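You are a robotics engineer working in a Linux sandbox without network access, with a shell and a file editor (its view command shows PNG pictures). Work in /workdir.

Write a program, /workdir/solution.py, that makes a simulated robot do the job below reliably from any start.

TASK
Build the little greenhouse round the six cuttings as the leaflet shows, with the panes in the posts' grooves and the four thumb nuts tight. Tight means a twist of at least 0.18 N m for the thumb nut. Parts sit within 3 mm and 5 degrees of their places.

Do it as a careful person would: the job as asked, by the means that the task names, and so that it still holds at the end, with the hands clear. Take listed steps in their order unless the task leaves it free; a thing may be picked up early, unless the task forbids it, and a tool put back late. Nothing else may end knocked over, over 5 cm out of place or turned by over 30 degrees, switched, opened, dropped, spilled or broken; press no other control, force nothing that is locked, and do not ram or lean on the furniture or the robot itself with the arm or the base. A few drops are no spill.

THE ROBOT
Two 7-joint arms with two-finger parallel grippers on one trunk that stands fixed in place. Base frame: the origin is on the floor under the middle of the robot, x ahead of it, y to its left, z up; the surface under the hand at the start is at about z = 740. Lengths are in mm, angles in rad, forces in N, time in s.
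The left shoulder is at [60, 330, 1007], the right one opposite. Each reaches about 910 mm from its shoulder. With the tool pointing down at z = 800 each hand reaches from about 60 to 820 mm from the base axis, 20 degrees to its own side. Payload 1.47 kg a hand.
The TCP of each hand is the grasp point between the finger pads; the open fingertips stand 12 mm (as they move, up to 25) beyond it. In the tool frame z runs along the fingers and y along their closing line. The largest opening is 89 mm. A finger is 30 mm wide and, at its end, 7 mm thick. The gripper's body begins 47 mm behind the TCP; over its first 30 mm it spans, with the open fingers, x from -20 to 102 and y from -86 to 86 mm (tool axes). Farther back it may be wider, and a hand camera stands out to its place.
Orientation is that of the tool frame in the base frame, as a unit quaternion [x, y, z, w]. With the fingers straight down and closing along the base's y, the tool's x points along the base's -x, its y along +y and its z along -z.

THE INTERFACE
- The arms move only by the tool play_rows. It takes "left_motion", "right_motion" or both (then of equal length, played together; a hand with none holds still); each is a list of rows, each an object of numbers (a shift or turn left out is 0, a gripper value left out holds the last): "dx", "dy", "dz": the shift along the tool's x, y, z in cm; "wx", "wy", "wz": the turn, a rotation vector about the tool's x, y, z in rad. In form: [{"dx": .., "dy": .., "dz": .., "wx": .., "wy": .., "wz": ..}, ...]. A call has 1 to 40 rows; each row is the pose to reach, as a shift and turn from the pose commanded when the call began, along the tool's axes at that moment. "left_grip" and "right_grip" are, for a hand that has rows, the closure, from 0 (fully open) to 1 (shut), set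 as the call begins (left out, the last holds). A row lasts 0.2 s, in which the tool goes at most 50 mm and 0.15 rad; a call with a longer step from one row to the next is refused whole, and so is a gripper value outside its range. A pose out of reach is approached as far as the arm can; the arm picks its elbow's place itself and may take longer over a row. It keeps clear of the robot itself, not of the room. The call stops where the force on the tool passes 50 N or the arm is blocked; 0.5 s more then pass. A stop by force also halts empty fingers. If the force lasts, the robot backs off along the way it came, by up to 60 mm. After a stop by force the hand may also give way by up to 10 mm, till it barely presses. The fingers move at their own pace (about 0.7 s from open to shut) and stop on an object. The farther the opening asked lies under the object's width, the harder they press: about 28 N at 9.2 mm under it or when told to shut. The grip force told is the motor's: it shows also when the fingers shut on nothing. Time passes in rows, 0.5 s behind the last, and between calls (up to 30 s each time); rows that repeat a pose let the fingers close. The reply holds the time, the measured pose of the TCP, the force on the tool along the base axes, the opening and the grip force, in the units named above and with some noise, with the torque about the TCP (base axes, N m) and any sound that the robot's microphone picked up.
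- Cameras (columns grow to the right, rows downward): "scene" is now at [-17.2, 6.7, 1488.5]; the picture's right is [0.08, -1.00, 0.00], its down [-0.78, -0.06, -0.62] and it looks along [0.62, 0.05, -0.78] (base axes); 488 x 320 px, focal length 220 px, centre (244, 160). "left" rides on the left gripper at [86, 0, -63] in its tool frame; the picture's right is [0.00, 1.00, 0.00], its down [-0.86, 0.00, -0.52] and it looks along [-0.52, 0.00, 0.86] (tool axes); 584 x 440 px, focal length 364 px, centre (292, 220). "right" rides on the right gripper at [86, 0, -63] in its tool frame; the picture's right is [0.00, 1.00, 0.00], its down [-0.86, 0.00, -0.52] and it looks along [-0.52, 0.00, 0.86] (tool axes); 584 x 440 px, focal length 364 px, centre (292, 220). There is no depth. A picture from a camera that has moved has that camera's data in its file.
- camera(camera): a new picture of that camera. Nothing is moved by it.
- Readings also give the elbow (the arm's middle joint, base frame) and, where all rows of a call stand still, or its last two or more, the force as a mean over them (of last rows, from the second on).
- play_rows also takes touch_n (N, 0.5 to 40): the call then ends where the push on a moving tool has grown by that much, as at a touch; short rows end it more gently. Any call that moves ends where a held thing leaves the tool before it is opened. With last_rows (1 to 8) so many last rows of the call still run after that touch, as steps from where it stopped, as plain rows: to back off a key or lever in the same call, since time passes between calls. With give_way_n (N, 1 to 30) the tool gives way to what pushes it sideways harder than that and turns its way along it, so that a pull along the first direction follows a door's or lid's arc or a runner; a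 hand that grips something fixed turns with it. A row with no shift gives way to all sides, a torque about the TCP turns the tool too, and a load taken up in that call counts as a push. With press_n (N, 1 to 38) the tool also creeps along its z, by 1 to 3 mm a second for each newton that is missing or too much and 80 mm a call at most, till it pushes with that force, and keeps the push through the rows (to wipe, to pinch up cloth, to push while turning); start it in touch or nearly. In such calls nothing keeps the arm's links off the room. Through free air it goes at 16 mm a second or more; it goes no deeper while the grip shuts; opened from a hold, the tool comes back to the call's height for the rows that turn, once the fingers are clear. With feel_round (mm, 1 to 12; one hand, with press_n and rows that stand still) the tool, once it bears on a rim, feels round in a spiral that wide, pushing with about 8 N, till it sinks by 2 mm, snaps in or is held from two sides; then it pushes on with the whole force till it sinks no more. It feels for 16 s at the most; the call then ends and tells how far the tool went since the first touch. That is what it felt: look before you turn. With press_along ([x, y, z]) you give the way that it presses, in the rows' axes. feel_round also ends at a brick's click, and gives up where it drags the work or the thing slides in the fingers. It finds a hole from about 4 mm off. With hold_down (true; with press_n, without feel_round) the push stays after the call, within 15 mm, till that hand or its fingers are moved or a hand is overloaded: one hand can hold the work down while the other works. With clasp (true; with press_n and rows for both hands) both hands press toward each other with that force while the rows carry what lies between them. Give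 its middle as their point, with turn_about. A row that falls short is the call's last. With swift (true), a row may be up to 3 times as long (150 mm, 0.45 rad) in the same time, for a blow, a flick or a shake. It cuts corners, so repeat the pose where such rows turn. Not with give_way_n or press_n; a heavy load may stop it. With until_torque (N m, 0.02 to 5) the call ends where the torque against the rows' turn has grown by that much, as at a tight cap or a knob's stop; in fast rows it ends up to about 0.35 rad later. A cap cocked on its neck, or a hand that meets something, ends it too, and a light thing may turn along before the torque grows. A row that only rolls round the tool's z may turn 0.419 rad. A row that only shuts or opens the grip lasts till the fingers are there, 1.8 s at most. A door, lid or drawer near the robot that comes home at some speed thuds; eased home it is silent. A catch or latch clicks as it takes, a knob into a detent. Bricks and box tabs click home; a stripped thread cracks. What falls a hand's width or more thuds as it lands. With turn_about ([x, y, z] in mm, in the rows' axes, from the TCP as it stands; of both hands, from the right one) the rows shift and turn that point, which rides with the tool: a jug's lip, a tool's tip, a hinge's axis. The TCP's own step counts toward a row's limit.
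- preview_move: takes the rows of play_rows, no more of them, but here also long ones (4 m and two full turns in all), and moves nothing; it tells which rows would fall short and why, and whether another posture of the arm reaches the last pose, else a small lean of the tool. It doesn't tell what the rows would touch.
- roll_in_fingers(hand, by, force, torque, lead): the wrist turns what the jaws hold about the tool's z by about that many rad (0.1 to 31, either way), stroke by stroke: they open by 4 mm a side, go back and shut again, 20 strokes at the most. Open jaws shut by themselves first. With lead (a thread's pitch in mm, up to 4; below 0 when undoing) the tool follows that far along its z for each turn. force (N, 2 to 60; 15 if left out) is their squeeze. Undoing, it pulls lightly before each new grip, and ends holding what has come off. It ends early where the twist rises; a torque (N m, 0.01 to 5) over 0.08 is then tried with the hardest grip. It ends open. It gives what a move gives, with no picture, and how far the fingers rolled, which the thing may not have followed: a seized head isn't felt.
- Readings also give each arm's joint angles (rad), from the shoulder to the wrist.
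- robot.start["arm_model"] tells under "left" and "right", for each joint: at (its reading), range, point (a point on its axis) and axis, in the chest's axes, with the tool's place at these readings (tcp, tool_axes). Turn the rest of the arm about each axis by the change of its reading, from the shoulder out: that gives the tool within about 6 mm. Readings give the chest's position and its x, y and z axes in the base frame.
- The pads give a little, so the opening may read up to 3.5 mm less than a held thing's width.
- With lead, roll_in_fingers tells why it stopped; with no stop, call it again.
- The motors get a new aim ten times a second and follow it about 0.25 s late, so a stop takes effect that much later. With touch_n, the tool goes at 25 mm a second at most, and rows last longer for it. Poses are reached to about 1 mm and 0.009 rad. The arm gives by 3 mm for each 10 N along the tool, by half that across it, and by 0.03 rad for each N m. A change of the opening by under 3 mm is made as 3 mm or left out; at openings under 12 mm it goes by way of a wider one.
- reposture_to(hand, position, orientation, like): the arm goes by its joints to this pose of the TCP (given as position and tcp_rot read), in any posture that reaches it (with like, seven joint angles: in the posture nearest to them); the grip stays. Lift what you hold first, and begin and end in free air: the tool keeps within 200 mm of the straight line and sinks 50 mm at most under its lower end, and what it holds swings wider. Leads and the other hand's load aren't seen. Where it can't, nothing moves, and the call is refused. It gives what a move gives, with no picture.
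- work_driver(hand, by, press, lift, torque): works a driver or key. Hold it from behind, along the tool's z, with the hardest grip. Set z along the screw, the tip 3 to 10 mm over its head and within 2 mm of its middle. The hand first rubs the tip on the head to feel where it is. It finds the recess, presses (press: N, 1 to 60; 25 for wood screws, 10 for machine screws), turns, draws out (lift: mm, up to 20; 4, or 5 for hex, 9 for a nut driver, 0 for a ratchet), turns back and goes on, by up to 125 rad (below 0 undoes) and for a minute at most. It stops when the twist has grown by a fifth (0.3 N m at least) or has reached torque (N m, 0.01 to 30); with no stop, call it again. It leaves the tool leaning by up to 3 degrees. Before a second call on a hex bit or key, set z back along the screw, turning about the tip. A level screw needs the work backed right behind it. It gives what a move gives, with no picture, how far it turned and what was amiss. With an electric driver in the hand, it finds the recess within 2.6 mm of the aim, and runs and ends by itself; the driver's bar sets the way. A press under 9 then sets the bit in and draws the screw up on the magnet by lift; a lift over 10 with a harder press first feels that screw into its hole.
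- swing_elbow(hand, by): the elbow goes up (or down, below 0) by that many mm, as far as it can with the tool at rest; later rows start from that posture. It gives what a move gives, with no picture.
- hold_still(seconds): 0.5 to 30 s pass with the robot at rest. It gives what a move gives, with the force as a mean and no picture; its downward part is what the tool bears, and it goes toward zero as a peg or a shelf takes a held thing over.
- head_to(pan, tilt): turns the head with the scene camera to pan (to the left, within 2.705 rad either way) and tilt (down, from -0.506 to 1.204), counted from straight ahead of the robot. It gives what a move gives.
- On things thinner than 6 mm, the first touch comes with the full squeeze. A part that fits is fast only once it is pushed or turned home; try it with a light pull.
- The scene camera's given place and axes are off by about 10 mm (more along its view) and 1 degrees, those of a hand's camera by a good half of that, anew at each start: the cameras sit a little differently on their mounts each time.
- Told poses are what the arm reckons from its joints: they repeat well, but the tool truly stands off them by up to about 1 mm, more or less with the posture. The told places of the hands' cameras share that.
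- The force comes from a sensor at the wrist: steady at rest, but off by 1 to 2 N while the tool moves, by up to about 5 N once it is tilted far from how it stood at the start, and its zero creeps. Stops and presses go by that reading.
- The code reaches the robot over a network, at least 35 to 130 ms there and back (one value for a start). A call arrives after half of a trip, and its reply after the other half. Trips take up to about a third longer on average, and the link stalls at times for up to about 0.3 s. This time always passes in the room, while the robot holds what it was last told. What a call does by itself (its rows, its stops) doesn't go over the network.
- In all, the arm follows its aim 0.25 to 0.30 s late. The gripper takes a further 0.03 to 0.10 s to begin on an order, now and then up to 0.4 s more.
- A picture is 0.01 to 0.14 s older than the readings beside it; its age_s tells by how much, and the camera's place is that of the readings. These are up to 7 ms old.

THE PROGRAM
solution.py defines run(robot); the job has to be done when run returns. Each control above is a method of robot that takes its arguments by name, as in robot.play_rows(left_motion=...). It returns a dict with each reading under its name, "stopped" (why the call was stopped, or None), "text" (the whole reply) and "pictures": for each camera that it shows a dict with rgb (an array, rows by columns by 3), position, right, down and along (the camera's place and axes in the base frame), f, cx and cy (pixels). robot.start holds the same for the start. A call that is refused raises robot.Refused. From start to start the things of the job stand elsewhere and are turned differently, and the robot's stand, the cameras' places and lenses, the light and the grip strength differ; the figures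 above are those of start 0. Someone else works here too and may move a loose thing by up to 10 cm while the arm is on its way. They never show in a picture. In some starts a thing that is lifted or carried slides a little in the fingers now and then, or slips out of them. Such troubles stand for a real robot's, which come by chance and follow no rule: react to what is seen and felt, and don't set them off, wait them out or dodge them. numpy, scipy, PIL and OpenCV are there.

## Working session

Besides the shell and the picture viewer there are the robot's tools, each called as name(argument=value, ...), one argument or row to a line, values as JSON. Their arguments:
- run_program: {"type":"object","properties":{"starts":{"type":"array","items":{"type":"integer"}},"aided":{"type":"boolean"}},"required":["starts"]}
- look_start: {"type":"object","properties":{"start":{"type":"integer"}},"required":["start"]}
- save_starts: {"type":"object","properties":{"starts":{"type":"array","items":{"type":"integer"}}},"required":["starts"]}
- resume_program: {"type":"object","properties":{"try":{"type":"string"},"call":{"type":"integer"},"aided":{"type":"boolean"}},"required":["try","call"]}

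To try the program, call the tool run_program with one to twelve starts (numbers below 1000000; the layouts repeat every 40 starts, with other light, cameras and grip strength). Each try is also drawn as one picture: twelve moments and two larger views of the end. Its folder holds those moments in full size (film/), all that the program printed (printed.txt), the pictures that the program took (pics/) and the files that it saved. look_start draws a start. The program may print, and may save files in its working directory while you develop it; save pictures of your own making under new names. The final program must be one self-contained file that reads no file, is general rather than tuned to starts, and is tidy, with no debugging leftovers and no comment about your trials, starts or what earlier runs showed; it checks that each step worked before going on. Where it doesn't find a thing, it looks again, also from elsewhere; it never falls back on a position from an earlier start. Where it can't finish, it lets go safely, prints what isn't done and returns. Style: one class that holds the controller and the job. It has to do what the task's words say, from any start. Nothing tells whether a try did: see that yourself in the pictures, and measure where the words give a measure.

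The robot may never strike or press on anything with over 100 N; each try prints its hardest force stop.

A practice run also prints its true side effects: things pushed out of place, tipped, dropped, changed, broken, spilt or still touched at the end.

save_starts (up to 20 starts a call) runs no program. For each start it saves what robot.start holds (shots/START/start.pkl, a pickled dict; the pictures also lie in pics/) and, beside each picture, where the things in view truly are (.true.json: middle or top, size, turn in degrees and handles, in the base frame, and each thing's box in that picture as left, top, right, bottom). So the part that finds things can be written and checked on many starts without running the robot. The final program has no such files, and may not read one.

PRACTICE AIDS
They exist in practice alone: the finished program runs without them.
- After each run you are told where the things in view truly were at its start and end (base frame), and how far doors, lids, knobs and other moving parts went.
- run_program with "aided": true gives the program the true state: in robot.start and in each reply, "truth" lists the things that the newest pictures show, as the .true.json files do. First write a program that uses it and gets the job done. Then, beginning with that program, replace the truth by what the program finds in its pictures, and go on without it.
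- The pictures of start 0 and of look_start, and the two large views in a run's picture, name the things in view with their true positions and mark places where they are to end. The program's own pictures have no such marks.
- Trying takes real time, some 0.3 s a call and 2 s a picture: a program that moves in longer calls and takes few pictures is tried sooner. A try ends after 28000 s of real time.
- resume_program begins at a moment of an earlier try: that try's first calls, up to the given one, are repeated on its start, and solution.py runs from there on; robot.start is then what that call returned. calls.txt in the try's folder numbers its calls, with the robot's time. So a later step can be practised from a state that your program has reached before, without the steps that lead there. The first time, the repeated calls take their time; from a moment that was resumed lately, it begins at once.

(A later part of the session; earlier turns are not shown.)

```bash
cd /workdir && cat src/e_job.py | head -560
```

```text
# ---------------------------------------------------------------- the controller and the job

class Setback(Exception):
    """A step didn't work out."""


def new_part(sort, pose, seat=None):
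    return SimpleNamespace(kind=sort, pose=pose, seat=seat, lost=False, parked=0, in_hand=None, width=None)


def board_goal(pose, cost):
    return SimpleNamespace(pose=pose, seat=None, above=LIFT, cost=cost)


class Greenhouse:
    """Moves the arms, keeps track of the parts and builds the greenhouse."""

    def __init__(self, robot):
        self.robot = robot
        self.now = robot.start
        self.mount = {hand: at() for hand in SIDES}
        self.balance = {hand: 1.0 for hand in SIDES}
        self.opening = {hand: OPEN for hand in SIDES}
        self.held = {hand: None for hand in SIDES}
        self.base = self.base_home = self.board = None
        self.keep_free = solid()
        self.parts = []
        self.holders = []
        self.failed = {hand: [] for hand in SIDES}
        self.upset = False
        self.fixtures = solid((250, 1200, -1500, 1500, 0, 955))
        self.random = np.random.default_rng(0)

    # ------------------------------------------------------------ where things are

    def tcp(self, hand):
        T = at(*self.now[hand + '_position'])
        T[:3, :3] = Rotation.from_quat(self.now[hand + '_tcp_rot']).as_matrix()
        return T

    def roll(self, hand):
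        return SIDES[hand] * np.degrees(self.now[hand + '_joint angles'][6])

    def winding(self, hand):
        """How far the upper arm has turned round itself; the farther, the sooner the shoulder meets its limit."""
        return abs(np.degrees(self.now[hand + '_joint angles'][2]))

    def pose(self, part):
        return part.pose if part.seat is None else self.base @ part.seat

    def loose(self, sort):
        return [part for part in self.parts if part.kind is sort and part.seat is None]

    def free_seats(self, sort):
        return [seat for seat in sort.seats if not any(part.seat is seat for part in self.parts)]

    def solids(self, *but, opaque=False):
        """The parts, apart from those named and those in a hand."""
        but += tuple(self.held.values())
        return joined(*[moved(self.pose(part), part.kind.solid) for part in self.parts
                        if not any(part is other for other in but) and not (opaque and part.kind in PANES)])

    def obstacles(self, *but, squeeze=0.0):
        base = solid() if self.base is None else moved(self.base, BASE.solid)
        return joined(self.fixtures, base, shrunk(self.solids(*but), squeeze))

    def blockers(self, *but):
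        """What may hide a part from a camera."""
        return joined(moved(self.base, BASE.solid), self.solids(*but, opaque=True))

    def body(self, hand):
        """The gripper with what it holds, in the tool's frame."""
        part = self.held[hand]
        if part is None:
            return gripper(self.opening[hand])
        return joined(gripper(part.width), moved(part.in_hand, part.kind.solid))

    # ------------------------------------------------------------ moving

    def call(self, control, **arguments):
        """Uses one of the robot's controls and keeps its readings."""
        try:
            reply = getattr(self.robot, control)(**arguments)
        except self.robot.Refused as why:
            raise Setback(f'{control} was refused: {why}') from why
        if control != 'camera':
            self.now = reply
        return reply

    def play(self, hand, poses, start=None, opening=None, **options):
        """Takes the tool through the poses; returns why it was stopped, or None."""
        if opening is not None:
            self.opening[hand] = opening
            options[hand + '_grip'] = float(np.clip(1 - opening / OPEN, 0, 1))
        poses, start, stopped = list(poses), self.tcp(hand) if start is None else start, None
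        while poses and not stopped:
            back, rows = inv(start), []
            while poses and len(rows) < 40 and (not rows or norm(turn_of(back @ poses[0])) < 2.6):
                start = poses.pop(0)
                values = np.r_[carry(back, start[:3, 3]) / 10, turn_of(back @ start)]
                rows.append(dict(zip(('dx', 'dy', 'dz', 'wx', 'wy', 'wz'), values.tolist())))
            stopped = self.call('play_rows', **{hand + '_motion': rows}, **options)['stopped']
        part = self.held[hand]
        if part is not None and ('left the tool' in (stopped or '') or self.now[hand + '_grip_width'] < part.width - 8):
            self.held[hand], part.pose, part.lost = None, self.tcp(hand) @ part.in_hand, True
            log('SLIP', part.kind.name, part.pose[:3, 3], 'since', self.now['clock'] - DEV.t_shut, 'from', DEV.p_shut)  #D
            raise Setback(f'a {part.kind.name} slipped out')
        return stopped

    def shift(self, hand, way, stride=20.0, start=None, **options):
        """Moves the tool in a straight line without turning it."""
        start = self.tcp(hand) if start is None else start
        count = int(np.ceil(norm(way) / stride))
        return self.play(hand, [at(*(np.multiply(way, k / count))) @ start for k in range(1, count + 1)], start, **options)

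    def nudge(self, hand, now, goal, point, stride=10.0, **options):
        """Brings a point of the tool's frame nearest to its place at the goal, in the arm's own whole steps."""
        first, last = (Rotation.from_matrix(T[:3, :3]).as_euler('ZYX', degrees=True) for T in (now, goal))
        turns = np.round(2 * wrap(last - first)) / 2

        def pose(share, way):
            return step(now[:3, 3] + share * way, Rotation.from_euler('ZYX', first + share * turns, degrees=True).as_rotvec())

        way = np.round(carry(goal, point) - carry(pose(1, np.zeros(3)), point))
        count = int(np.ceil(max(norm(way) / stride, norm(turns) / 4)))
        return self.play(hand, [pose(min(1, (k + 1) / count), way) for k in range(count + 1)], now, **options) if count else None

    def set_fingers(self, hand, opening):
        self.play(hand, [self.tcp(hand)] * 2, opening=opening)
        return self.now[hand + '_grip_width']

    def harm(self, hand, poses, things):
        """How much would come of it if the held part slipped out along these poses of the tool."""
        part = self.held[hand]
        poses = poses @ part.in_hand
        middles, lowest = poses[:, :2, 3] + part.kind.top / 2 * poses[:, :2, 2], bottoms(poses, part.kind.solid)
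        reach, tops = extents(things)[:, :2] + 10, things[:, 0, 2] + extents(things)[:, 2]
        below = (abs(middles[:, None] - things[:, 0, :2]) < reach).all(2) & (tops < lowest[:, None] + 5)
        floors = np.where(below, tops, TABLE_Z).max(1)
        brink = np.exp(-np.maximum(middles[:, 0] - self.board[0][0], -40) / 50)
        return (0.3 + 3 * brink + (lowest - floors) / 40 * (1 + 8 * brink) + 2 * (floors > BOARD_Z + 1)).sum()

    def low_ways(self, hand, start, goal, things, tight):
        """The straight way and ways that keep the held part just above whatever it passes, the most harmless first."""
        body, direct = self.body(hand), glide(hand, start, goal, 26, 6.5, self.roll(hand))
        ways = [(self.harm(hand, direct, things), [])]
        low, high = np.sort([start[:2, 3], goal[:2, 3]], axis=0) + [(-60, -60), (150, 60)]
        for k in range(40):
            via = direct[self.random.integers(len(direct))].copy()
            via[:2, 3] = self.random.uniform(low, high) if k else via[:2, 3]
            line = np.concatenate([[start], glide(hand, start, via, 25, 6, self.roll(hand)), glide(hand, via, goal, 25, 6, None)])
            line[1:-1, 2, 3] += BOARD_Z + 16 - bottoms(line[1:-1], body)
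            todo = np.arange(1, len(line) - 1)
            for _ in range(24):
                todo = todo[tight(line[todo])] if len(todo) else todo
                line[todo, 2, 3] += 10
            index = np.arange(len(line))
            line[:, 2, 3] = (line[:, 2, 3] - 50 * np.maximum(abs(index - index[:, None]) - 1, 0)).max(1)
            line = [start, *line, goal]
            rows = np.concatenate([np.linspace(A, B, 1 + int(apart(A, B) / 26), endpoint=False) for A, B in zip(line, line[1:])])
            ways.append((self.harm(hand, rows, things), line[1:-1]))
        return [way for _, way in sorted(ways, key=lambda way: way[0])]

    def route(self, hand, start, goal):
        """Poses that lead to the goal within reach and clear of everything, or None."""
        body, things, empty = self.body(hand), self.obstacles(), self.held[hand] is None
        room = [gap(moved(T, body), things) for T in (start, goal)]
        spare_now, bend_now, _ = np.ravel(arm_state(hand, start))

        def tight(poses):
            need = np.minimum(*[min(0.6 * clear, clear - 1) + 0.15 * norm(poses[:, :2, 3] - T[:2, 3], axis=1)
                                for T, clear in zip((start, goal), room)])
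            return gaps(moved(poses, body), things, 15).reshape(len(poses), -1).min(1) < np.minimum(need, 14)

        def passable(poses):
            spare, bend, _ = arm_state(hand, poses)
            return spare.min() >= min(1, spare_now - 1) and bend.min() >= min(15, bend_now - 3) and not tight(poses).any()

        def ways():
            if empty or apart(start, goal) < 130:
                yield []
            if not empty:
                yield from self.low_ways(hand, start, goal, things, tight)
            for height, lean in itertools.product([*range(820, 1000, 22), 1040, 1100], (False, True)):
                yield [raised(hand, T, height, lean) for T in (start, goal)]
            for lean in (False, True) * 60:
                height = self.random.uniform(850, 1130)
                yield [raised(hand, T, height - self.random.uniform(0, 60), lean, *self.random.uniform((0, -80), (120, 80)))
                       for T in (start, goal)]

        for way in ways():
            stations = [start, *way, goal]
            legs = [(A, B, self.roll(hand) if i < 2 else None)
                    for i, (A, B) in enumerate(zip(stations, stations[1:])) if B is goal or not np.allclose(A, B)]
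            if passable(np.concatenate([glide(hand, A, B, 8, 2.5, roll) for A, B, roll in legs])):
                legs = [glide(hand, A, B, *((45, 7.5) if empty else (26, 6.5)), roll) for A, B, roll in legs]
                empty or self.dev_route(hand, start, goal, way, np.concatenate(legs), things)  #D
                return [T for leg in legs for T in [*leg, *leg[-1:]][:None if len(leg) > 2 else -1]] + [goal]
        return None

    def travel(self, hand, goal, opening=None):
        """Takes the tool to the goal round whatever is in the way, with the other hand aside."""
        self.rest(*(other for other in SIDES if other != hand))
        if self.held[hand] is None and self.winding(hand) > 55 and apart(self.tcp(hand), goal) > 70:
            self.rest(hand)
        self.go(hand, goal, opening)

    def headroom(self, hand):
        """How far the hand has to rise straight up for its part to be free of the board, rods, grooves and pockets."""
        part, things = self.held[hand], self.obstacles()
        if part is None:
            return 0
        body = moved(self.tcp(hand) @ part.in_hand, shrunk(part.kind.solid, 1.5))
        return next((z for z in range(0, 190, 3) if gap(moved([at(z=z - 12), at(z=z)], body), things) > 0), LIFT)

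    def go(self, hand, goal, opening=None):
        if opening is not None and opening > self.opening[hand] and gap(moved(self.tcp(hand), gripper(opening)), self.obstacles()) < 2:
            self.go(hand, goal)
            return self.set_fingers(hand, opening)
        if opening is not None:
            self.opening[hand] = opening
        rise = self.headroom(hand)
        poses = self.route(hand, at(z=rise) @ self.tcp(hand), goal)
        if poses is None and self.tcp(hand)[2, 3] < 1000 and reaches(hand, goal):
            rise += 60
            poses = self.route(hand, at(z=rise) @ self.tcp(hand), goal)
        stopped = 'no clear way' if poses is None else self.shift(hand, rise * UP, 5) or self.play(hand, poses, opening=opening)
        if apart(self.tcp(hand), goal) > 10 or norm(turn_of(inv(goal) @ self.tcp(hand))) > 0.06:
            self.failed[hand].append((goal, 8))
            log('  short', goal[:3, 3], goal[:3, 2], goal[:3, 0], np.ravel(arm_state(hand, goal)), (inv(goal) @ self.tcp(hand))[:3, 3], np.degrees(turn_of(inv(goal) @ self.tcp(hand))), np.degrees(self.now[hand + '_joint angles']), self.now['text'][:200].replace('\n', ' '))  #D
            raise Setback(f'the {hand} hand did not arrive ({stopped or "out of reach"})')

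    def rest(self, *hands):
        """Puts hands aside, out of the other's way and of the scene camera's view, and unwinds their shoulders."""
        for hand in hands:
            home = at(330, 500 * SIDES[hand], 1080) @ DOWN
            if apart(self.tcp(hand), home) > 20:
                self.go(hand, home)
            if self.winding(hand) > 20:
                log('  unwind', hand, np.degrees(self.now[hand + '_joint angles']))  #D
                self.call('reposture_to', hand=hand, position=self.now[hand + '_position'],
                          orientation=self.now[hand + '_tcp_rot'], like=REST_POSTURE)

    # ------------------------------------------------------------ looking

    def snap(self, hand):
        """A picture from the hand's camera; its tool is the most exact reading of the tool's pose."""
        view = make_view(self.call('camera', camera=hand)['pictures'][hand], self.mount[hand], self.balance[hand])
        view.tool = view.told @ inv(LENS)
        view.fingers = moved(view.tool, fingers(self.now[hand + '_grip_width']))
        self.dev_view(hand, view)  #D
        return view

    def viewpoint(self, hand, point, distance, turn, slant):
        """A pose of the tool from which its camera sees the point, leaning no more than it must; or None.

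        With no slant the camera looks straight down; with the camera's own slant the fingers do.
        """
        toward, things = at(*point) @ rot('z', bearing(point - SHOULDERS[hand])), self.obstacles()
        for tilt in (0, 10, -10, 20, -20, 30, 40):
            T = toward @ rot('y', -tilt) @ rot('z', turn) @ rot('y', slant) @ at(z=distance) @ NADIR @ inv(LENS)
            if reaches(hand, [T, T @ at(z=10)]) and gap(moved(T, gripper(OPEN)), things) > 15:
                return T
        return None

    def look(self, hand, point, distance, turns=(0,), slant=0.0):
        """Pictures of the point with the camera turned these ways, as far as the hand gets there."""
        views = []
        for turn in turns:
            T = self.viewpoint(hand, np.array(point, float), distance, turn, slant)
            try:
                if T is not None:
                    self.travel(hand, T, OPEN)
                    views.append(self.snap(hand))
            except Setback:
                pass
        return views

    def look_round(self, point, distance):
< truncated lines 281-311 >
...                 self.mount[hand], self.base = mount, levelled(base, BOARD_Z)
                    for view in views:
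                        view.pose = view.told @ mount
                    self.balance[hand] = white_balance(views, self.base)
                    views[0].image *= self.balance[hand]
                    return views[:1]
        raise Setback('the base was not found')

    def scan(self, hand, distance, spots):
        return [view for x, y in spots
                for view in self.look(hand, carry(self.base_home, (x, y * SIDES[hand], BASE_TOP)), distance)]

    def survey(self):
        """Finds the base, the board, the leaflet and all the parts."""
        views = []
        for hand in SIDES:
            views += self.calibrate(hand)
            self.base_home = self.base
            views += self.scan(hand, 400, ((-110, 40), (-90, 230), (-90, 430), (110, 430), (110, 230)))
        low, high, leaflet = survey_board(views, self.base)
        self.board, self.fixtures = (low, high), joined(leaflet, furniture(low, high))
        log('board', low - self.base[:2, 3], high - self.base[:2, 3], carry(inv(self.base), leaflet[0, 0] - leaflet[0, 1] * 74 - leaflet[0, 3] * 107.5), leaflet[0, 4, 1])  #D
        self.find_missing(views)
        for pane in self.loose(SHORT_PANE) + self.loose(LONG_PANE):
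            holders = [block(8, 10, 0, HOLDER_TOP, side * pane.kind.solid[0, 4, 0] * 2 / 3) for side in (1, -1)]
            self.fixtures = joined(self.fixtures, moved(pane.pose, solid(*holders)))
            self.holders.append(levelled(pane.pose, BOARD_Z))

    def missing(self, sort):
        return len(sort.seats) - sum(part.kind is sort for part in self.parts)

    def add(self, sort, T):
        """Takes a sighting for a missing part if nothing else is known to be there."""
        middle = moved(T, solid(block(1, 1, sort.top / 2, sort.top / 2)))
        twins = [moved(self.pose(part), part.kind.solid[:2]) for part in self.parts if part.kind.colour == sort.colour]
        clear = gap(middle, joined(*twins)) > 3 and gap(middle, self.obstacles()) > -4
        self.missing(sort) and log('  add', sort.name, clear, T[:3, 3] - self.base[:3, 3], tilt_of(T), self.dev_error(sort, T))  #D
        if self.missing(sort) and clear:
            self.parts.append(new_part(sort, T))

    def alike(self, sort):
        """The known things that could be taken for that sort: those of its colour, or else all with straight edges."""
        if sort.colour:
            return joined(*[moved(self.pose(part), sort.solid) for part in self.parts if part.kind is sort])
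        bodies = [moved(self.pose(part), part.kind.solid[:2]) for part in self.parts]
        return joined(self.fixtures[:1], moved(self.base, BASE.solid[:1]), *bodies)

    def find(self, sorts, views, low, high, floors=(0,)):
        """Adds the missing parts that the views show between low and high; looks closer at tumbled ones."""
        for sort in [sort for sort in sorts if self.missing(sort) and not (sort in PANES and self.holders)]:
            for T, support in standing(views, sort, low, high, self.alike(sort), self.blockers()):
                on_board = (T[:2, 3] > self.board[0] + 3).all() and (T[:2, 3] < self.board[1] - 3).all()
                support > 0.25 and self.missing(sort) and log('  standing', sort.name, support, on_board)  #D
                if support > sort.enough and (on_board or sort not in (POT, NUT)):
                    self.add(sort, T)
        for sort in sorts:
            seen = []
            while self.missing(sort) and len(seen) < (6 if sort.colour else 3):
                places = (colour_guesses(views, sort, low, high, self.alike(sort), floors) if sort.colour else
                          [middle_of(sort, T) for _, T in fallen_guesses(views, sort, low, high, self.alike(sort))])
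                places = [place for place in places if all(norm(place - other) > 25 for other in seen)
                          and gap(moved(at(*place), solid(block(1, 1, 0, 1))), self.fixtures) > -4]
                if not places:
                    break
                seen.append(places[0])
                self.study(sort, places[0])

    def study(self, sort, place):
        """Looks closely for a missing part near the place that may lie any way."""
        views = self.look_round(place, 300 if sort in (*PANES, ROOF) else 230)
        self.dev_study(sort, place, views)  #D
        if len(views) >= 2:
            known, blockers = self.alike(sort), self.blockers()
            T, support, like = (fit_tumbled(views, sort, place, known, blockers, self.random) if sort.colour else
                                fit_fallen(views, sort, place, known, blockers))
            log('  study', sort.name, len(views), place - self.base[:3, 3], support, like)  #D
            if support > 0.3 and like > 0.2:
                self.add(sort, levelled(T, BOARD_Z) if tilt_of(T) < 4 and abs(T[2, 3] - BOARD_Z) < 3 else T)

    def find_missing(self, views=()):
        """Searches the whole board for missing parts, from nearer if these views don't show them."""
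        order = (ROOF, POST, LONG_PANE, SHORT_PANE, POT, NUT)
        low, high = self.board[0] - 45, self.board[1] + 95
        low[1] -= 50
        if views:
            self.find(order, views, low, high)
        if any(map(self.missing, order)):
            spots = [(x, y) for x in (-150, -10) for y in (70, 240, 410)] + [(150, 410), (150, 260)]
            self.find(order, self.scan('left', 320, spots) + self.scan('right', 320, spots), low, high, FLOORS)

    def find_lost(self):
        """Looks for each part that was not where it was thought to be, first round about that place."""
        self.dev_refind()  #D
        for part in [part for part in self.parts if part.lost]:
            self.parts = [other for other in self.parts if other is not part]
            place = np.r_[part.pose[:2, 3], BOARD_Z + 20]
            views = self.look_round(place, 340)
            self.dev_study(part.kind, place, views)  #D
            self.find_at_seats(part.kind, views, place)
            self.find([part.kind], views, place[:2] - 170, place[:2] + 170, FLOORS)
            if self.missing(part.kind):
                self.find_missing()

    def find_at_seats(self, sort, views, place):
        """Adds a missing part that has come to rest in or just over a seat near the place."""
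        for seat in self.free_seats(sort):
            goal = self.base @ seat
            near = seeing(views, carry(goal, sort.top * UP))
            if near and norm(goal[:2, 3] - place[:2]) < 40 and self.missing(sort):
                T, support = fit_seated(near, sort, goal, self.solids(opaque=True))
                log('  at seat', sort.name, support, (inv(goal) @ T)[:3, 3], np.degrees(turn_of(inv(goal) @ T)))  #D
                if support > sort.enough:
                    self.parts.append(new_part(sort, T, seat if sort is not NUT and sits(inv(goal) @ T) else None))

    def measure_part(self, part, views):
        """Refines the pose of a loose part that should be in view."""
        upright = tilt_of(part.pose) < 3
        slack = (4, 4, 0.5, 0.5, 0.2, 5) if upright else (3, 3, 3, 4, 4, 4)
        edges = part.kind.edges if upright else part.kind.fallen
        T, support = fit(views, edges, part.pose, slack, self.blockers(part), (12, 8, 5, 3, 2))
        last = fit(views[-1:], edges, T, slack, self.blockers(part), (3,))[1]
        log('  measure', part.kind.name, support, last, (T - part.pose)[:3, 3], self.dev_error(part.kind, T))  #D
        self.dev_draw('measure', views[-1], [(edges, T)])  #D
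        if min(support, last) < 0.22 or apart(T, part.pose) > 8:
            part.lost = True
            raise Setback(f'a {part.kind.name} is not where it was')
        part.pose = T

    def measure_grip(self, hand, view, slack=None):
        """Refines where the held part sits in the fingers."""
        part = self.held[hand]
        T, support = fit_held(view, part.kind, part.in_hand, slack or part.kind.play)
        log('  grip', part.kind.name, support, (T @ inv(part.in_hand))[:3, 3], np.degrees(turn_of(T @ inv(part.in_hand))))  #D
        part.in_hand = T

    def measure_pane(self, hand, near):
        """Holds the pane over bare board, near that pose of the tool, and refines where it sits in the fingers."""
        part, things = self.held[hand], self.obstacles()
        moves = itertools.product(range(-240, 241, 20), range(-240, 241, 20), (0, -50, -100), (0, 30, -30, 60, -60))
        for x, y, z, turn in sorted(moves, key=lambda move: norm(np.multiply(move, (1, 1, 1, 3)))):
            T = at(x, y, z) @ about(near[:3, 3], rot('z', turn)) @ near
            eye, (corners, out) = (T @ LENS)[:3, 3], pane_end(T, part.kind, part.in_hand)
            rays = np.vstack([corners + way * out for way in np.arange(-8, 15, 4)]) - eye
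            spots = eye + rays * (BOARD_Z + 1 - eye[2]) / rays[:, 2:]
            if ((spots[:, :2] > self.board[0] + 10).all() and (spots[:, :2] < self.board[1] - 10).all()
                    and not hidden(eye, spots + 10 * UP, things, 9).any()
                    and reaches(hand, T) and gap(moved(T, self.body(hand)), things) > 8):
                self.travel(hand, T)
                view = self.snap(hand)
                self.measure_grip(hand, view)
                T, support = fit_pane_end(view, part.kind, part.in_hand)
                log('  end', x, y, z, turn, support, (T @ inv(part.in_hand))[:3, 3], np.degrees(turn_of(T @ inv(part.in_hand)))[1])  #D
                part.in_hand = T if support > 0.5 else part.in_hand
                return

    def base_edges(self):
        """The edges of the base and of the parts on it."""
        return np.vstack([BASE.edges] + [carried(part.seat, part.kind.edges)[::3] for part in self.parts if part.seat is not None])

    def shows_base(self, views, hand, near=None):
        """Refines the base's pose if the views show it."""
        blockers = joined(shrunk(self.solids(opaque=True), 2.5), self.in_view(hand, views))
        T, support = fit(views, self.base_edges(), self.base if near is None else near, (4, 4, 1, 0.1, 0.1, 1.5), blockers)
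        log('  base', support, (T - self.base)[:3, 3], T[:3, 3], swing_twist(T)[1])  #D
        if support > 0.2:
            self.base = T
        return support > 0.2

    def measure_base(self, views, hand):
        if not self.shows_base(views, hand):
            raise Setback('the base is not where it was')

    def in_view(self, hand, views):
        """The held part as it stands in the last view."""
        part = self.held[hand]
        return solid() if part is None or part.kind in PANES else moved(views[-1].tool @ part.in_hand, part.kind.solid)

    def measure_seat(self, hand, goal, views):
        """The held part's place, as exactly as the views show the rod or the grooves that it has to meet."""
        sort, before = self.held[hand].kind, self.base
        if sort is ROOF:
            return goal
        self.measure_base(views, hand)
        goal = levelled(self.base @ inv(before) @ goal, goal[2, 3])
        if sort is NUT:
            tip = at(*goal[:2, 3], self.base[2, 3] + ROD_TIP)
            T, support = fit(views, ROD_EDGES, tip, (1, 1, 0.3, 0.1, 0.1, 0.1), self.in_view(hand, views), (4, 3, 2))
            log('  rod', support, (T - tip)[:3, 3])  #D
            return at(*(T - tip)[:2, 3]) @ goal
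        if sort in PANES:
            ends = []
            for side in (1, -1):
                end = carry(goal, (side * (sort.solid[0, 4, 0] + 1), 0, sort.top))
                post = min((self.base @ seat for seat in POST.seats), key=lambda T: norm(T[:3, 3] - end))
                T, support = fit(views, POST.edges, post, (0.7, 0.7, 0.3, 0.2, 0.2, 2), solid(), (3, 2))
                ends.append(min(carry(T, GROOVES), key=lambda groove: norm(groove - end)))
                log('  groove', support, ends[-1] - end)  #D
            return at(*np.mean(ends, 0)[:2], goal[2, 3]) @ rot('z', bearing(ends[0] - ends[1]))
        return goal

    # ------------------------------------------------------------ choosing grips

    @staticmethod
    def span(sort, way):
        """How wide the part is between the pads as the tool comes at it."""
        boxes = moved(inv(way.tool), sort.solid)
        return 2 * (abs(boxes[:, 0, 1]) + extents(boxes)[:, 1]).max() if sort is POT else way.width

    def opening_for(self, part, way):
        spare = 22 if tilt_of(part.pose) > 3 else 24 if part.kind in PANES else 13
        return min(OPEN, self.span(part.kind, way) + spare)

    def room_to_take(self, hand, part, way, others):
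        """The least clearance while the hand comes at the part, shuts and lifts it."""
        T, wide = part.pose @ way.tool, gripper(self.opening_for(part, way))
        things = joined(others, moved(part.pose, part.kind.solid))
        room = gap(moved(T, wide), things, 8)
        if room < 1 or not reaches(hand, [T @ at(z=-BACK_OFF), at(z=LIFT) @ T]):
            return 0
        return min(room, gap(moved([T @ at(z=-k * BACK_OFF / 3) for k in (1, 2, 3)], wide), things, 8),
                   gap(moved([T, at(z=LIFT / 2) @ T, at(z=LIFT) @ T], gripper(way.width)), others, 8))

    def room_to_put(self, hand, way, goal, things):
        """The least clearance while the hand lowers the part, lets go and backs off."""
        T = goal.pose @ inv(way.in_hand)
        above = at(z=goal.above) @ T
        if not reaches(hand, [above, T @ at(z=-BACK_OFF)]):
            return 0
        loose = gripper(way.width + RELEASE)
        room = gap(moved(T, loose), things, 8)
        if room < 1:
            return 0
        return min(room, gap(moved([T @ at(z=-k * BACK_OFF / 3) for k in (1, 2, 3)], loose), things, 8),
                   gap(moved([at(z=k * goal.above / 4) @ T for k in (1, 2, 3, 4)], gripper(way.width)), things, 8))

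    def plan(self, part, goals, limit, squeeze=0.0, pose=None):
        """The easiest hand, grip and goal by which the part gets to one of the goals, or None.

        With a squeeze the hand may come that much nearer to the other parts than it should.
        With a pose the plan is made as if the part lay there.
        """
        others, best = self.obstacles(part, squeeze=squeeze), None
        part = part if pose is None else new_part(part.kind, pose)
        ways = [way for way in part.kind.grips if (way.square or part.kind in PANES or tilt_of(part.pose) < 45)
                and not (way.rough and goals[0].seat is not None)]
        tools, costs = part.pose @ np.array([way.tool for way in ways]), np.array([way.cost for way in ways])
        poses, more = np.array([goal.pose for goal in goals]), np.array([goal.cost for goal in goals])
        options = [(cost, hand, way) for hand in SIDES for cost, way in zip(costs + self.effort(hand, tools), ways)]
        for cost, hand, way in sorted(options, key=lambda option: option[0]):
            if cost + more.min() >= limit:
```

```bash
cd /workdir && sed -n 278,314p src/e_job.py; echo ......; sed -n 560,860p src/e_job.py
```

```text
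        return views

    def look_round(self, point, distance):
        """Pictures of the point from all sides, by the hand that gets round it best."""
        turns = (-130, -60, 0, 60, 130)
        hands = sorted(SIDES, key=lambda hand: norm(point - SHOULDERS[hand]))
        hand = min(hands, key=lambda hand: max(1, sum(self.viewpoint(hand, point, distance, turn, SLANT) is None
                                                      for turn in turns)))
        return self.look(hand, point, distance, turns, SLANT)

    def spot(self):
        """The base's rough place, from the scene camera."""
        self.rest(*SIDES)
        for pan, tilt in ((0, 0.85), (0.3, 0.8), (-0.3, 0.8), (0, 0.65), (0, 1.0)):
            self.call('head_to', pan=pan, tilt=tilt)
            yield from spot_base(make_view(self.call('camera', camera='scene')['pictures']['scene'], at()))

    def sight_base(self, views, near):
        """The base's pose and its support, from anywhere round a rough place."""
        top = BASE.edges if self.free_seats(ROOF) else carried(ROOF.seats[0], ROOF.edges)
        T = top_guesses(views, top, near[:2, 3] - 230, near[:2, 3] + 230, range(-12, 13, 2), 2.0, 1)[0]
        return fit(views, top, T, (20, 20, 20, 3, 3, 3), solid())

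    def calibrate(self, hand):
        """Finds how the hand's camera sits on its mount, and with that the base; returns the pictures."""
        for rough in self.spot() if self.base is None else [self.base] * 2:
            views = self.look(hand, carry(rough, BASE_TOP * UP), 400, (0, -100, -50, 50, 100))
            sightings = [(view, *self.sight_base([view], rough)) for view in views]
            sightings = [(view, T) for view, T, support in sightings if support > 0.3]
            if len(sightings) >= 3:
                mount, base, scatter = solve_mount(*zip(*sightings))
                log('calibrate', hand, len(sightings), scatter, base[:3, 3])  #D
                if scatter < 2.5:
                    self.mount[hand], self.base = mount, levelled(base, BOARD_Z)
                    for view in views:
                        view.pose = view.told @ mount
                    self.balance[hand] = white_balance(views, self.base)
......
            if cost + more.min() >= limit:
                break
            room = self.room_to_take(hand, part, way, others)
            totals = cost + self.effort(hand, poses @ inv(way.in_hand)) + more + 3 / room if room >= 1 else []
            for k in np.argsort(totals)[:40]:
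                other = self.room_to_put(hand, way, goals[k], others) if totals[k] + 0.4 < limit else 0
                if other >= 1 and totals[k] + 3 / other < limit:
                    limit = totals[k] + 3 / other
                    best = SimpleNamespace(cost=limit, part=part, hand=hand, way=way, goal=goals[k])
        return best

    def effort(self, hand, poses):
        """The strain of each pose, and more where the hand has failed in a pose like it."""
        costs = strain(hand, poses)
        for T, weight in self.failed[hand]:
            alike = np.einsum('ij,nij->n', T[:3, :3], poses[:, :3, :3]) > 1 + 2 * np.cos(np.radians(4 * weight))
            costs = costs + weight * (alike & (norm(poses[:, :3, 3] - T[:3, 3], axis=1) < 20 * weight))
        return costs

    def seat_goals(self, sort, seats):
        return [SimpleNamespace(pose=levelled(self.base, BOARD_Z) @ seat @ rot('z', turn), seat=seat, above=sort.above, cost=0.0)
                for seat in seats for turn in sort.turns]

    def parking_goals(self, part):
        """Free spots on the board near the part from which a hand takes it easily to its seat."""
        low, high = self.board
        lying = tilt_of(part.pose) > 45 and part.kind in (POT, POST)
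        radius = 50 if lying else norm(part.kind.solid[:, 4, :2], axis=1).max()
        hx, hy = (55, radius) if part.kind in PANES else (radius, radius)
        spots = np.array([(x, y, BOARD_Z) for x in np.arange(low[0] + hx + 8, high[0] - hx, 15)
                          for y in np.arange(low[1] + hy + 8, high[1] - hy - 8, 15)])
        columns = solid(*[block(hx, hy, BOARD_Z + 3, BOARD_Z + 200, x, y) for x, y, _ in spots])
        things = joined(self.obstacles(part), shrunk(self.keep_free, -18))
        room = gaps(columns, things[(things[:, 0, 2] + extents(things)[:, 2]) > BOARD_Z + 3], 45)
        seats = [(self.base @ seat)[:3, 3] for seat in self.free_seats(part.kind)]
        hand = min(SIDES, key=lambda hand: min(norm(seat - SHOULDERS[hand]) for seat in seats))
        far = norm((spots - SHOULDERS[hand])[:, :2], axis=1)
        costs = norm(spots - part.pose[:3, 3], axis=1) / 300 + ((45 - room) / 20) ** 2 + np.maximum(0, far - 650) / 10
        chosen = []
        for k in np.argsort(costs):
            if room[k] > 8 and len(chosen) < 6 and all(norm(spots[k] - spots[other]) > 50 for other in chosen):
                chosen.append(k)
        if part.kind in PANES:
            return ([board_goal(T @ rot('z', turn), 0.0) for T in self.holders for turn in (0, 180)
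                     if gap(moved(T, part.kind.solid), self.solids(part)) > 20]
                    + [board_goal(at(*spots[k]) @ rot('z', turn) @ at(y=np.sign(tilt) * 47) @ rot('x', tilt), costs[k] + 15)
                       for k in chosen for turn in (90, -90) for tilt in (25, -25, 50, -50)])
        stands = [(at(), 0)] + (part.kind.stands if tilt_of(part.pose) > 35 else [])
        goals = []
        for k in chosen:
            places = [at(*spots[k]) @ rot('z', turn) for turn in range(0, 360, 30)]
            upright = [board_goal(T @ stand, costs[k] + cost) for T in places for stand, cost in stands]
            goals += upright
            for T in [T @ part.kind.lying for T in places] if lying and k in chosen[:4] else []:
                later = self.plan(part, upright, 24, pose=T)
                goals += [board_goal(T @ rot('z', side), later.cost + 2) for side in range(0, 360, 90) if later]
        return goals

    def rod_of(self, nut):
        """The seat, in a list, of the rod on which the nut stands."""
        return [seat for seat in self.free_seats(NUT) if apart(self.base @ seat, nut.pose) < 14
                and norm((self.base @ seat - nut.pose)[:2, 3]) < 4]

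    def next_move(self, parts, seats):
        """The easiest move of a part to a seat, or else to a spot from which it can be taken better."""
        best = None
        for part in parts:
            if part.kind is NUT and self.rod_of(part):
                return self.plan(part, self.seat_goals(NUT, self.rod_of(part)), 50)
            if seats and (tilt_of(part.pose) < 6 or part.kind is ROOF):
                limit = best.cost if best else 9 if part.kind in (POT, POST, NUT) and not part.parked else 50
                best = self.plan(part, self.seat_goals(part.kind, seats), limit) or best
        for squeeze in (0, 2, 4):
            for part in parts if best is None else []:
                goals = self.parking_goals(part) if part.parked < 4 and not (squeeze and part.kind in PANES) else []
                best = goals and self.plan(part, goals, best.cost if best else 60, squeeze) or best
        best and log('move', best.part.kind.name, best.hand, 'seat' if best.goal.seat is not None else 'park %.0f' % tilt_of(best.goal.pose), 'lean', best.way.lean, best.cost, best.way.cost, best.part.pose[:3, 3] - self.base[:3, 3], tilt_of(best.part.pose), best.goal.pose[:3, 3] - self.base[:3, 3])  #D
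        return best

    # ------------------------------------------------------------ taking and putting

    def take(self, hand, part, way):
        """Comes at the part under the camera's eye and grips it."""
        near, views = part.pose @ way.tool @ at(z=-BACK_OFF), []
        if part.kind is NUT:
            views = self.look_from(hand, [near @ rot('z', turn) for turn in (90, -90, 60, -60)], 1)
        if part.kind in PANES:
            views = self.look_from(hand, [near @ at(y=side) for side in (50, -50)], 1)
        self.travel(hand, near, self.opening_for(part, way))
        views.append(self.snap(hand))
        self.measure_part(part, views)
        self.nudge(hand, views[-1].tool, part.pose @ way.tool @ at(z=10 - BACK_OFF), np.zeros(3))
        blocked = self.nudge(hand, self.tcp(hand), part.pose @ way.tool, np.zeros(3), 5, touch_n=5)
        views.append(self.snap(hand))
        self.measure_part(part, views)
        off = (inv(views[-1].tool) @ part.pose @ way.tool)[:3, 3]
        self.failed[hand].append((views[-1].tool, 2))
        if blocked and off[2] > 5:
            raise Setback(f'the hand met something on its way to a {part.kind.name}')
        if blocked or norm(off) > 0.8:
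            self.nudge(hand, views[-1].tool, part.pose @ way.tool @ at(z=-off[2] - 1 if blocked else 0), np.zeros(3), 2)
        width = self.set_fingers(hand, 0)
        log('  shut', width, off, 'BLOCKED' if blocked else '', self.now[hand + '_wrist_force'])  #D
        if not way.width - 4 < width < way.width + (3 if way.square else 12):
            part.lost = True
            raise Setback(f'a {part.kind.name} was not gripped')
        self.failed[hand].pop()
        view = self.snap(hand)
        off = (inv(view.tool) @ part.pose @ way.tool)[:3, 3]
        self.held[hand], part.in_hand, part.width = part, at(off[0], 0, off[2]) @ way.in_hand, way.width
        if part.kind is NUT:
            self.measure_grip(hand, view, (2, 0.5, 0.01, 0.01, 0.01, 0.01))
        DEV.t_shut, DEV.p_shut = self.now['clock'], part.pose[:3, 3].copy()  #D

    def let_go(self, hand):
        """Opens the fingers a little and draws the hand back."""
        part, self.held[hand] = self.held[hand], None
        part.pose = self.tcp(hand) @ part.in_hand
        self.set_fingers(hand, part.width + RELEASE)
        self.back_off(hand)

    def back_off(self, hand):
        self.shift(hand, -BACK_OFF * self.tcp(hand)[:3, 2], 12)

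    def height(self, hand, goal):
        """How far the held part is above its place."""
        return (self.tcp(hand) @ self.held[hand].in_hand)[2, 3] - goal[2, 3]

    def line_up(self, hand, view, goal, height):
        """Brings the held part to a height over its place; tells how far off it was sideways."""
        part = self.held[hand]
        if part.kind is NUT:
            goal = at(*goal[:3, 3]) @ rot('z', swing_twist(view.tool @ part.in_hand)[1])
        off = inv(goal) @ view.tool @ part.in_hand
        log('  off', off[:3, 3], np.degrees(turn_of(off)))  #D
        self.dev_draw('hover', view, [(part.kind.edges, view.tool @ part.in_hand), (BASE.edges, self.base)] + [(p.kind.edges, self.pose(p)) for p in self.parts if p.seat is not None and p.kind in (POST, ROOF)])  #D
        self.nudge(hand, view.tool, at(z=height) @ goal @ inv(part.in_hand), part.in_hand[:3, 3], 8)
        return abs(off[:2, 3]).max()

    def park(self, hand, goal):
        """Sets the held part down on the board, or a pane between its holders."""
        part = self.held[hand]
        slot = part.kind in PANES and tilt_of(goal) < 5
        entry = HOLDER_TOP if slot else 6
        self.travel(hand, at(z=entry + 10) @ goal @ inv(part.in_hand))
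        for probe in PROBES:
            view = self.snap(hand)
            if part.kind not in PANES:
                self.measure_grip(hand, view)
            self.line_up(hand, view, goal @ at(*probe), entry + 4)
            self.shift(hand, -(entry + 10) * UP, 2, touch_n=3)
            log('  parked', self.height(hand, goal))  #D
            if not slot or self.height(hand, goal) < 15:
                break
            self.shift(hand, 5 * UP)
        self.let_go(hand)
        part.pose, part.parked = levelled(part.pose, BOARD_Z) if tilt_of(goal) < 45 else goal, part.parked + 1
        if part.kind is POST or part.kind in PANES:
            part.lost = self.upset = True
        else:
            self.measure_part(part, [self.snap(hand)])

    def set_aside(self, hand):
        """Parks the held part with the grip that the hand has on it."""
        part = self.held[hand]
        part.pose, things = self.tcp(hand) @ part.in_hand, self.obstacles()
        goals = self.parking_goals(part)
        costs = [goal.cost + strain(hand, goal.pose @ inv(part.in_hand))[0] for goal in goals]
        for k in np.argsort(costs)[:300]:
            if self.room_to_put(hand, part, goals[k], things) >= 1:
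                return self.park(hand, goals[k].pose)
        raise Setback(f'there is no place to set a {part.kind.name} down')

    def enter(self, hand, goal):
        """Tries to start the held part into its seat; draws back if it meets a rim."""
        sort, start = self.held[hand].kind, self.height(hand, goal)
        stopped = self.shift(hand, (sort.entry - sort.entered - 1.5 - start) * UP, 1.5, touch_n=3)
        depth = sort.entry - self.height(hand, goal)
        log('  enter', stopped, depth, self.now[hand + '_wrist_force'])  #D
        if not stopped or depth >= sort.entered - 1:
            return True
        self.shift(hand, np.round(max(depth + sort.hover, 4)) * UP, 3)
        return False

    def feel_in(self, hand, goal):
        """Lowers a pane into its grooves in small steps, since a firm push on one end would turn it in the fingers.

        If an end meets its post, the pane is drawn back and that end is told, as 0 or 1.
        """
        part, free = self.held[hand], self.call('hold_still', seconds=0.5)
        while self.height(hand, goal) > part.kind.entry - part.kind.entered:
            self.play(hand, [at(z=-2) @ self.tcp(hand)] * 4)
            force, torque = (np.subtract(self.now[hand + name], free[hand + name]) for name in ('_wrist_force', '_wrist_torque'))
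            if force[2] > 1.3:
                torque = 1000 * torque - np.cross(self.tcp(hand)[:3, :3] @ part.in_hand[:3, 3], force)
                depth = part.kind.entry - self.height(hand, goal)
                log('  enter blocked', depth, force, 'at', -torque @ goal[:3, 1] / force[2])  #D
                self.shift(hand, np.round(max(depth + part.kind.hover, 5)) * UP, 3)
                part.in_hand = part.in_hand @ at(z=min(0, depth + 1))
                return int(torque @ goal[:3, 1] > 0)
        log('  enter free')  #D
        return None

    def press(self, hand, goal, radius=0, rock=0):
        """Presses the held part down lightly while moving and rocking it round; tells how far above its place it ends."""
        start = self.tcp(hand)
        places = [at(radius * x, radius * y) @ about(start[:3, 3], step((0, 0, 0), np.radians(rock) * np.array([-y, x, x * y])))
                  @ start for x, y in (ROUND if radius or rock else [(0, 0)] * 3) for _ in range(2)]
        self.play(hand, places, start, press_n=2.5, press_along=(-start[2, :3]).tolist())
        log('  press', radius, rock, self.height(hand, goal), (self.tcp(hand) - start)[:3, 3], self.now[hand + '_wrist_force'])  #D
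        return self.height(hand, goal)

    def look_from(self, hand, poses, count=9):
        """Pictures from the first few of these poses of the tool that are within reach and clear."""
        views = []
        for T in poses:
            if len(views) < count and reaches(hand, T) and gap(moved(T, self.body(hand)), self.obstacles()) > 4:
                self.travel(hand, T)
                views.append(self.snap(hand))
        return views

    def aim(self, hand, goal, views, probe):
        """Lines the held part up just over its seat, off it by the probe; returns the seat as last seen."""
        sort = self.held[hand].kind
        for look in range(4):
            views[3:] = [self.snap(hand)]
            if sort not in PANES:
                self.measure_grip(hand, views[-1])
            goal = self.measure_seat(hand, goal, views)
            if self.line_up(hand, views[-1], goal @ probe, sort.entry + sort.hover) < 0.8 and look:
                break
        return goal

    def insert(self, hand, goal):
        """Starts the held part into its seat, or brings a nut over its rod; returns the seat as last seen."""
        part = self.held[hand]
        above = at(z=part.kind.above) @ goal @ inv(part.in_hand)
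        views = self.look_from(hand, [above @ rot('z', turn) for turn in (90, -90, 60, -60)], int(part.kind is NUT))
        self.travel(hand, above)
        for probe in PROBES:
            goal = self.aim(hand, goal, views, at(*probe))
            if part.kind is NUT or self.enter(hand, goal):
                return goal
        raise Setback(f'a {part.kind.name} does not go into its seat')

    def insert_pane(self, hand, goal):
        """Starts the held pane into its grooves; each try is aimed where the touches so far leave the best chance."""
        part = self.held[hand]
        half, above = part.kind.solid[0, 4, 0], at(z=part.kind.above) @ goal @ inv(part.in_hand)
        views = self.look_from(hand, [above @ at(y=side) for side in (60, -60)])
        for doubt in (1.8, 2.5, 3.5):
            if sees_end(half, part.in_hand):
                self.measure_pane(hand, above)
            self.travel(hand, at(z=part.kind.above) @ goal @ inv(part.in_hand))
            errors = self.random.normal(0, (doubt, 0.8, 0.8), (5000, 3))
            for _ in range(4):
                along, first, second = max(PANE_PROBES, key=lambda probe: clears(errors + probe).all(0).sum())
                log('  probe', along, first, second, len(errors))  #D
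                goal = self.aim(hand, goal, views, step((along, (first + second) / 2, 0), (first - second) / (2 * half) * UP))
                end = self.feel_in(hand, goal)
                if end is None:
                    return goal
                errors = errors[~clears(errors + self.random.normal((along, first, second), 0.3, errors.shape))[end]]
        raise Setback(f'a {part.kind.name} does not go into its grooves')

    def settle(self, hand, goal):
        """Works the held part down until it sits, or a nut until it stands on its thread.

        A part that has slid in the fingers may seem to stop a little short; the picture afterwards decides.
        """
        sort = self.held[hand].kind
        low, force = (8.0, 4) if sort is NUT else (2.3, 9)
        for attempt, (radius, rock) in enumerate(JIGGLES):
            if radius or rock:
                self.press(hand, goal, *((max(radius, 1), 0) if sort is NUT else (radius, rock)))
            if attempt == 0 or self.height(hand, goal) > low:
                stopped = self.shift(hand, -(self.height(hand, goal) + 4) * UP, 4, touch_n=force)
                log('  touched', stopped, self.height(hand, goal), self.now[hand + '_wrist_force'])  #D
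            if self.press(hand, goal) >= low and attempt == 1 and sort not in PANES:
                self.measure_grip(hand, self.snap(hand))
            if self.height(hand, goal) < low:
                return
        if self.height(hand, goal) > (10.5 if sort is NUT else 12):
            raise Setback(f'a {sort.name} does not go home')

    def tighten(self, hand, goal):
        """Rolls the nut that stands on its rod down until it is tight, and leaves it."""
        part, self.held[hand] = self.held[hand], None
        part.lost = True
        for _ in range(6):
            stopped = self.call('roll_in_fingers', hand=hand, by=25, lead=1, torque=NUT_TORQUE)['stopped'] or ''
            part.pose = self.tcp(hand) @ part.in_hand
            height = part.pose[2, 3] - goal[2, 3]
            log('  rolled', stopped, height, self.now[hand + '_grip_width'], self.now['text'][-25:].split()[-1])  #D
            if stopped or height < -3:
                break
        self.set_fingers(hand, part.width + 10)
        self.back_off(hand)
        if 'torque' not in stopped:
            raise Setback(f'a thumb nut is not tight ({stopped})')
        part.lost = False
```

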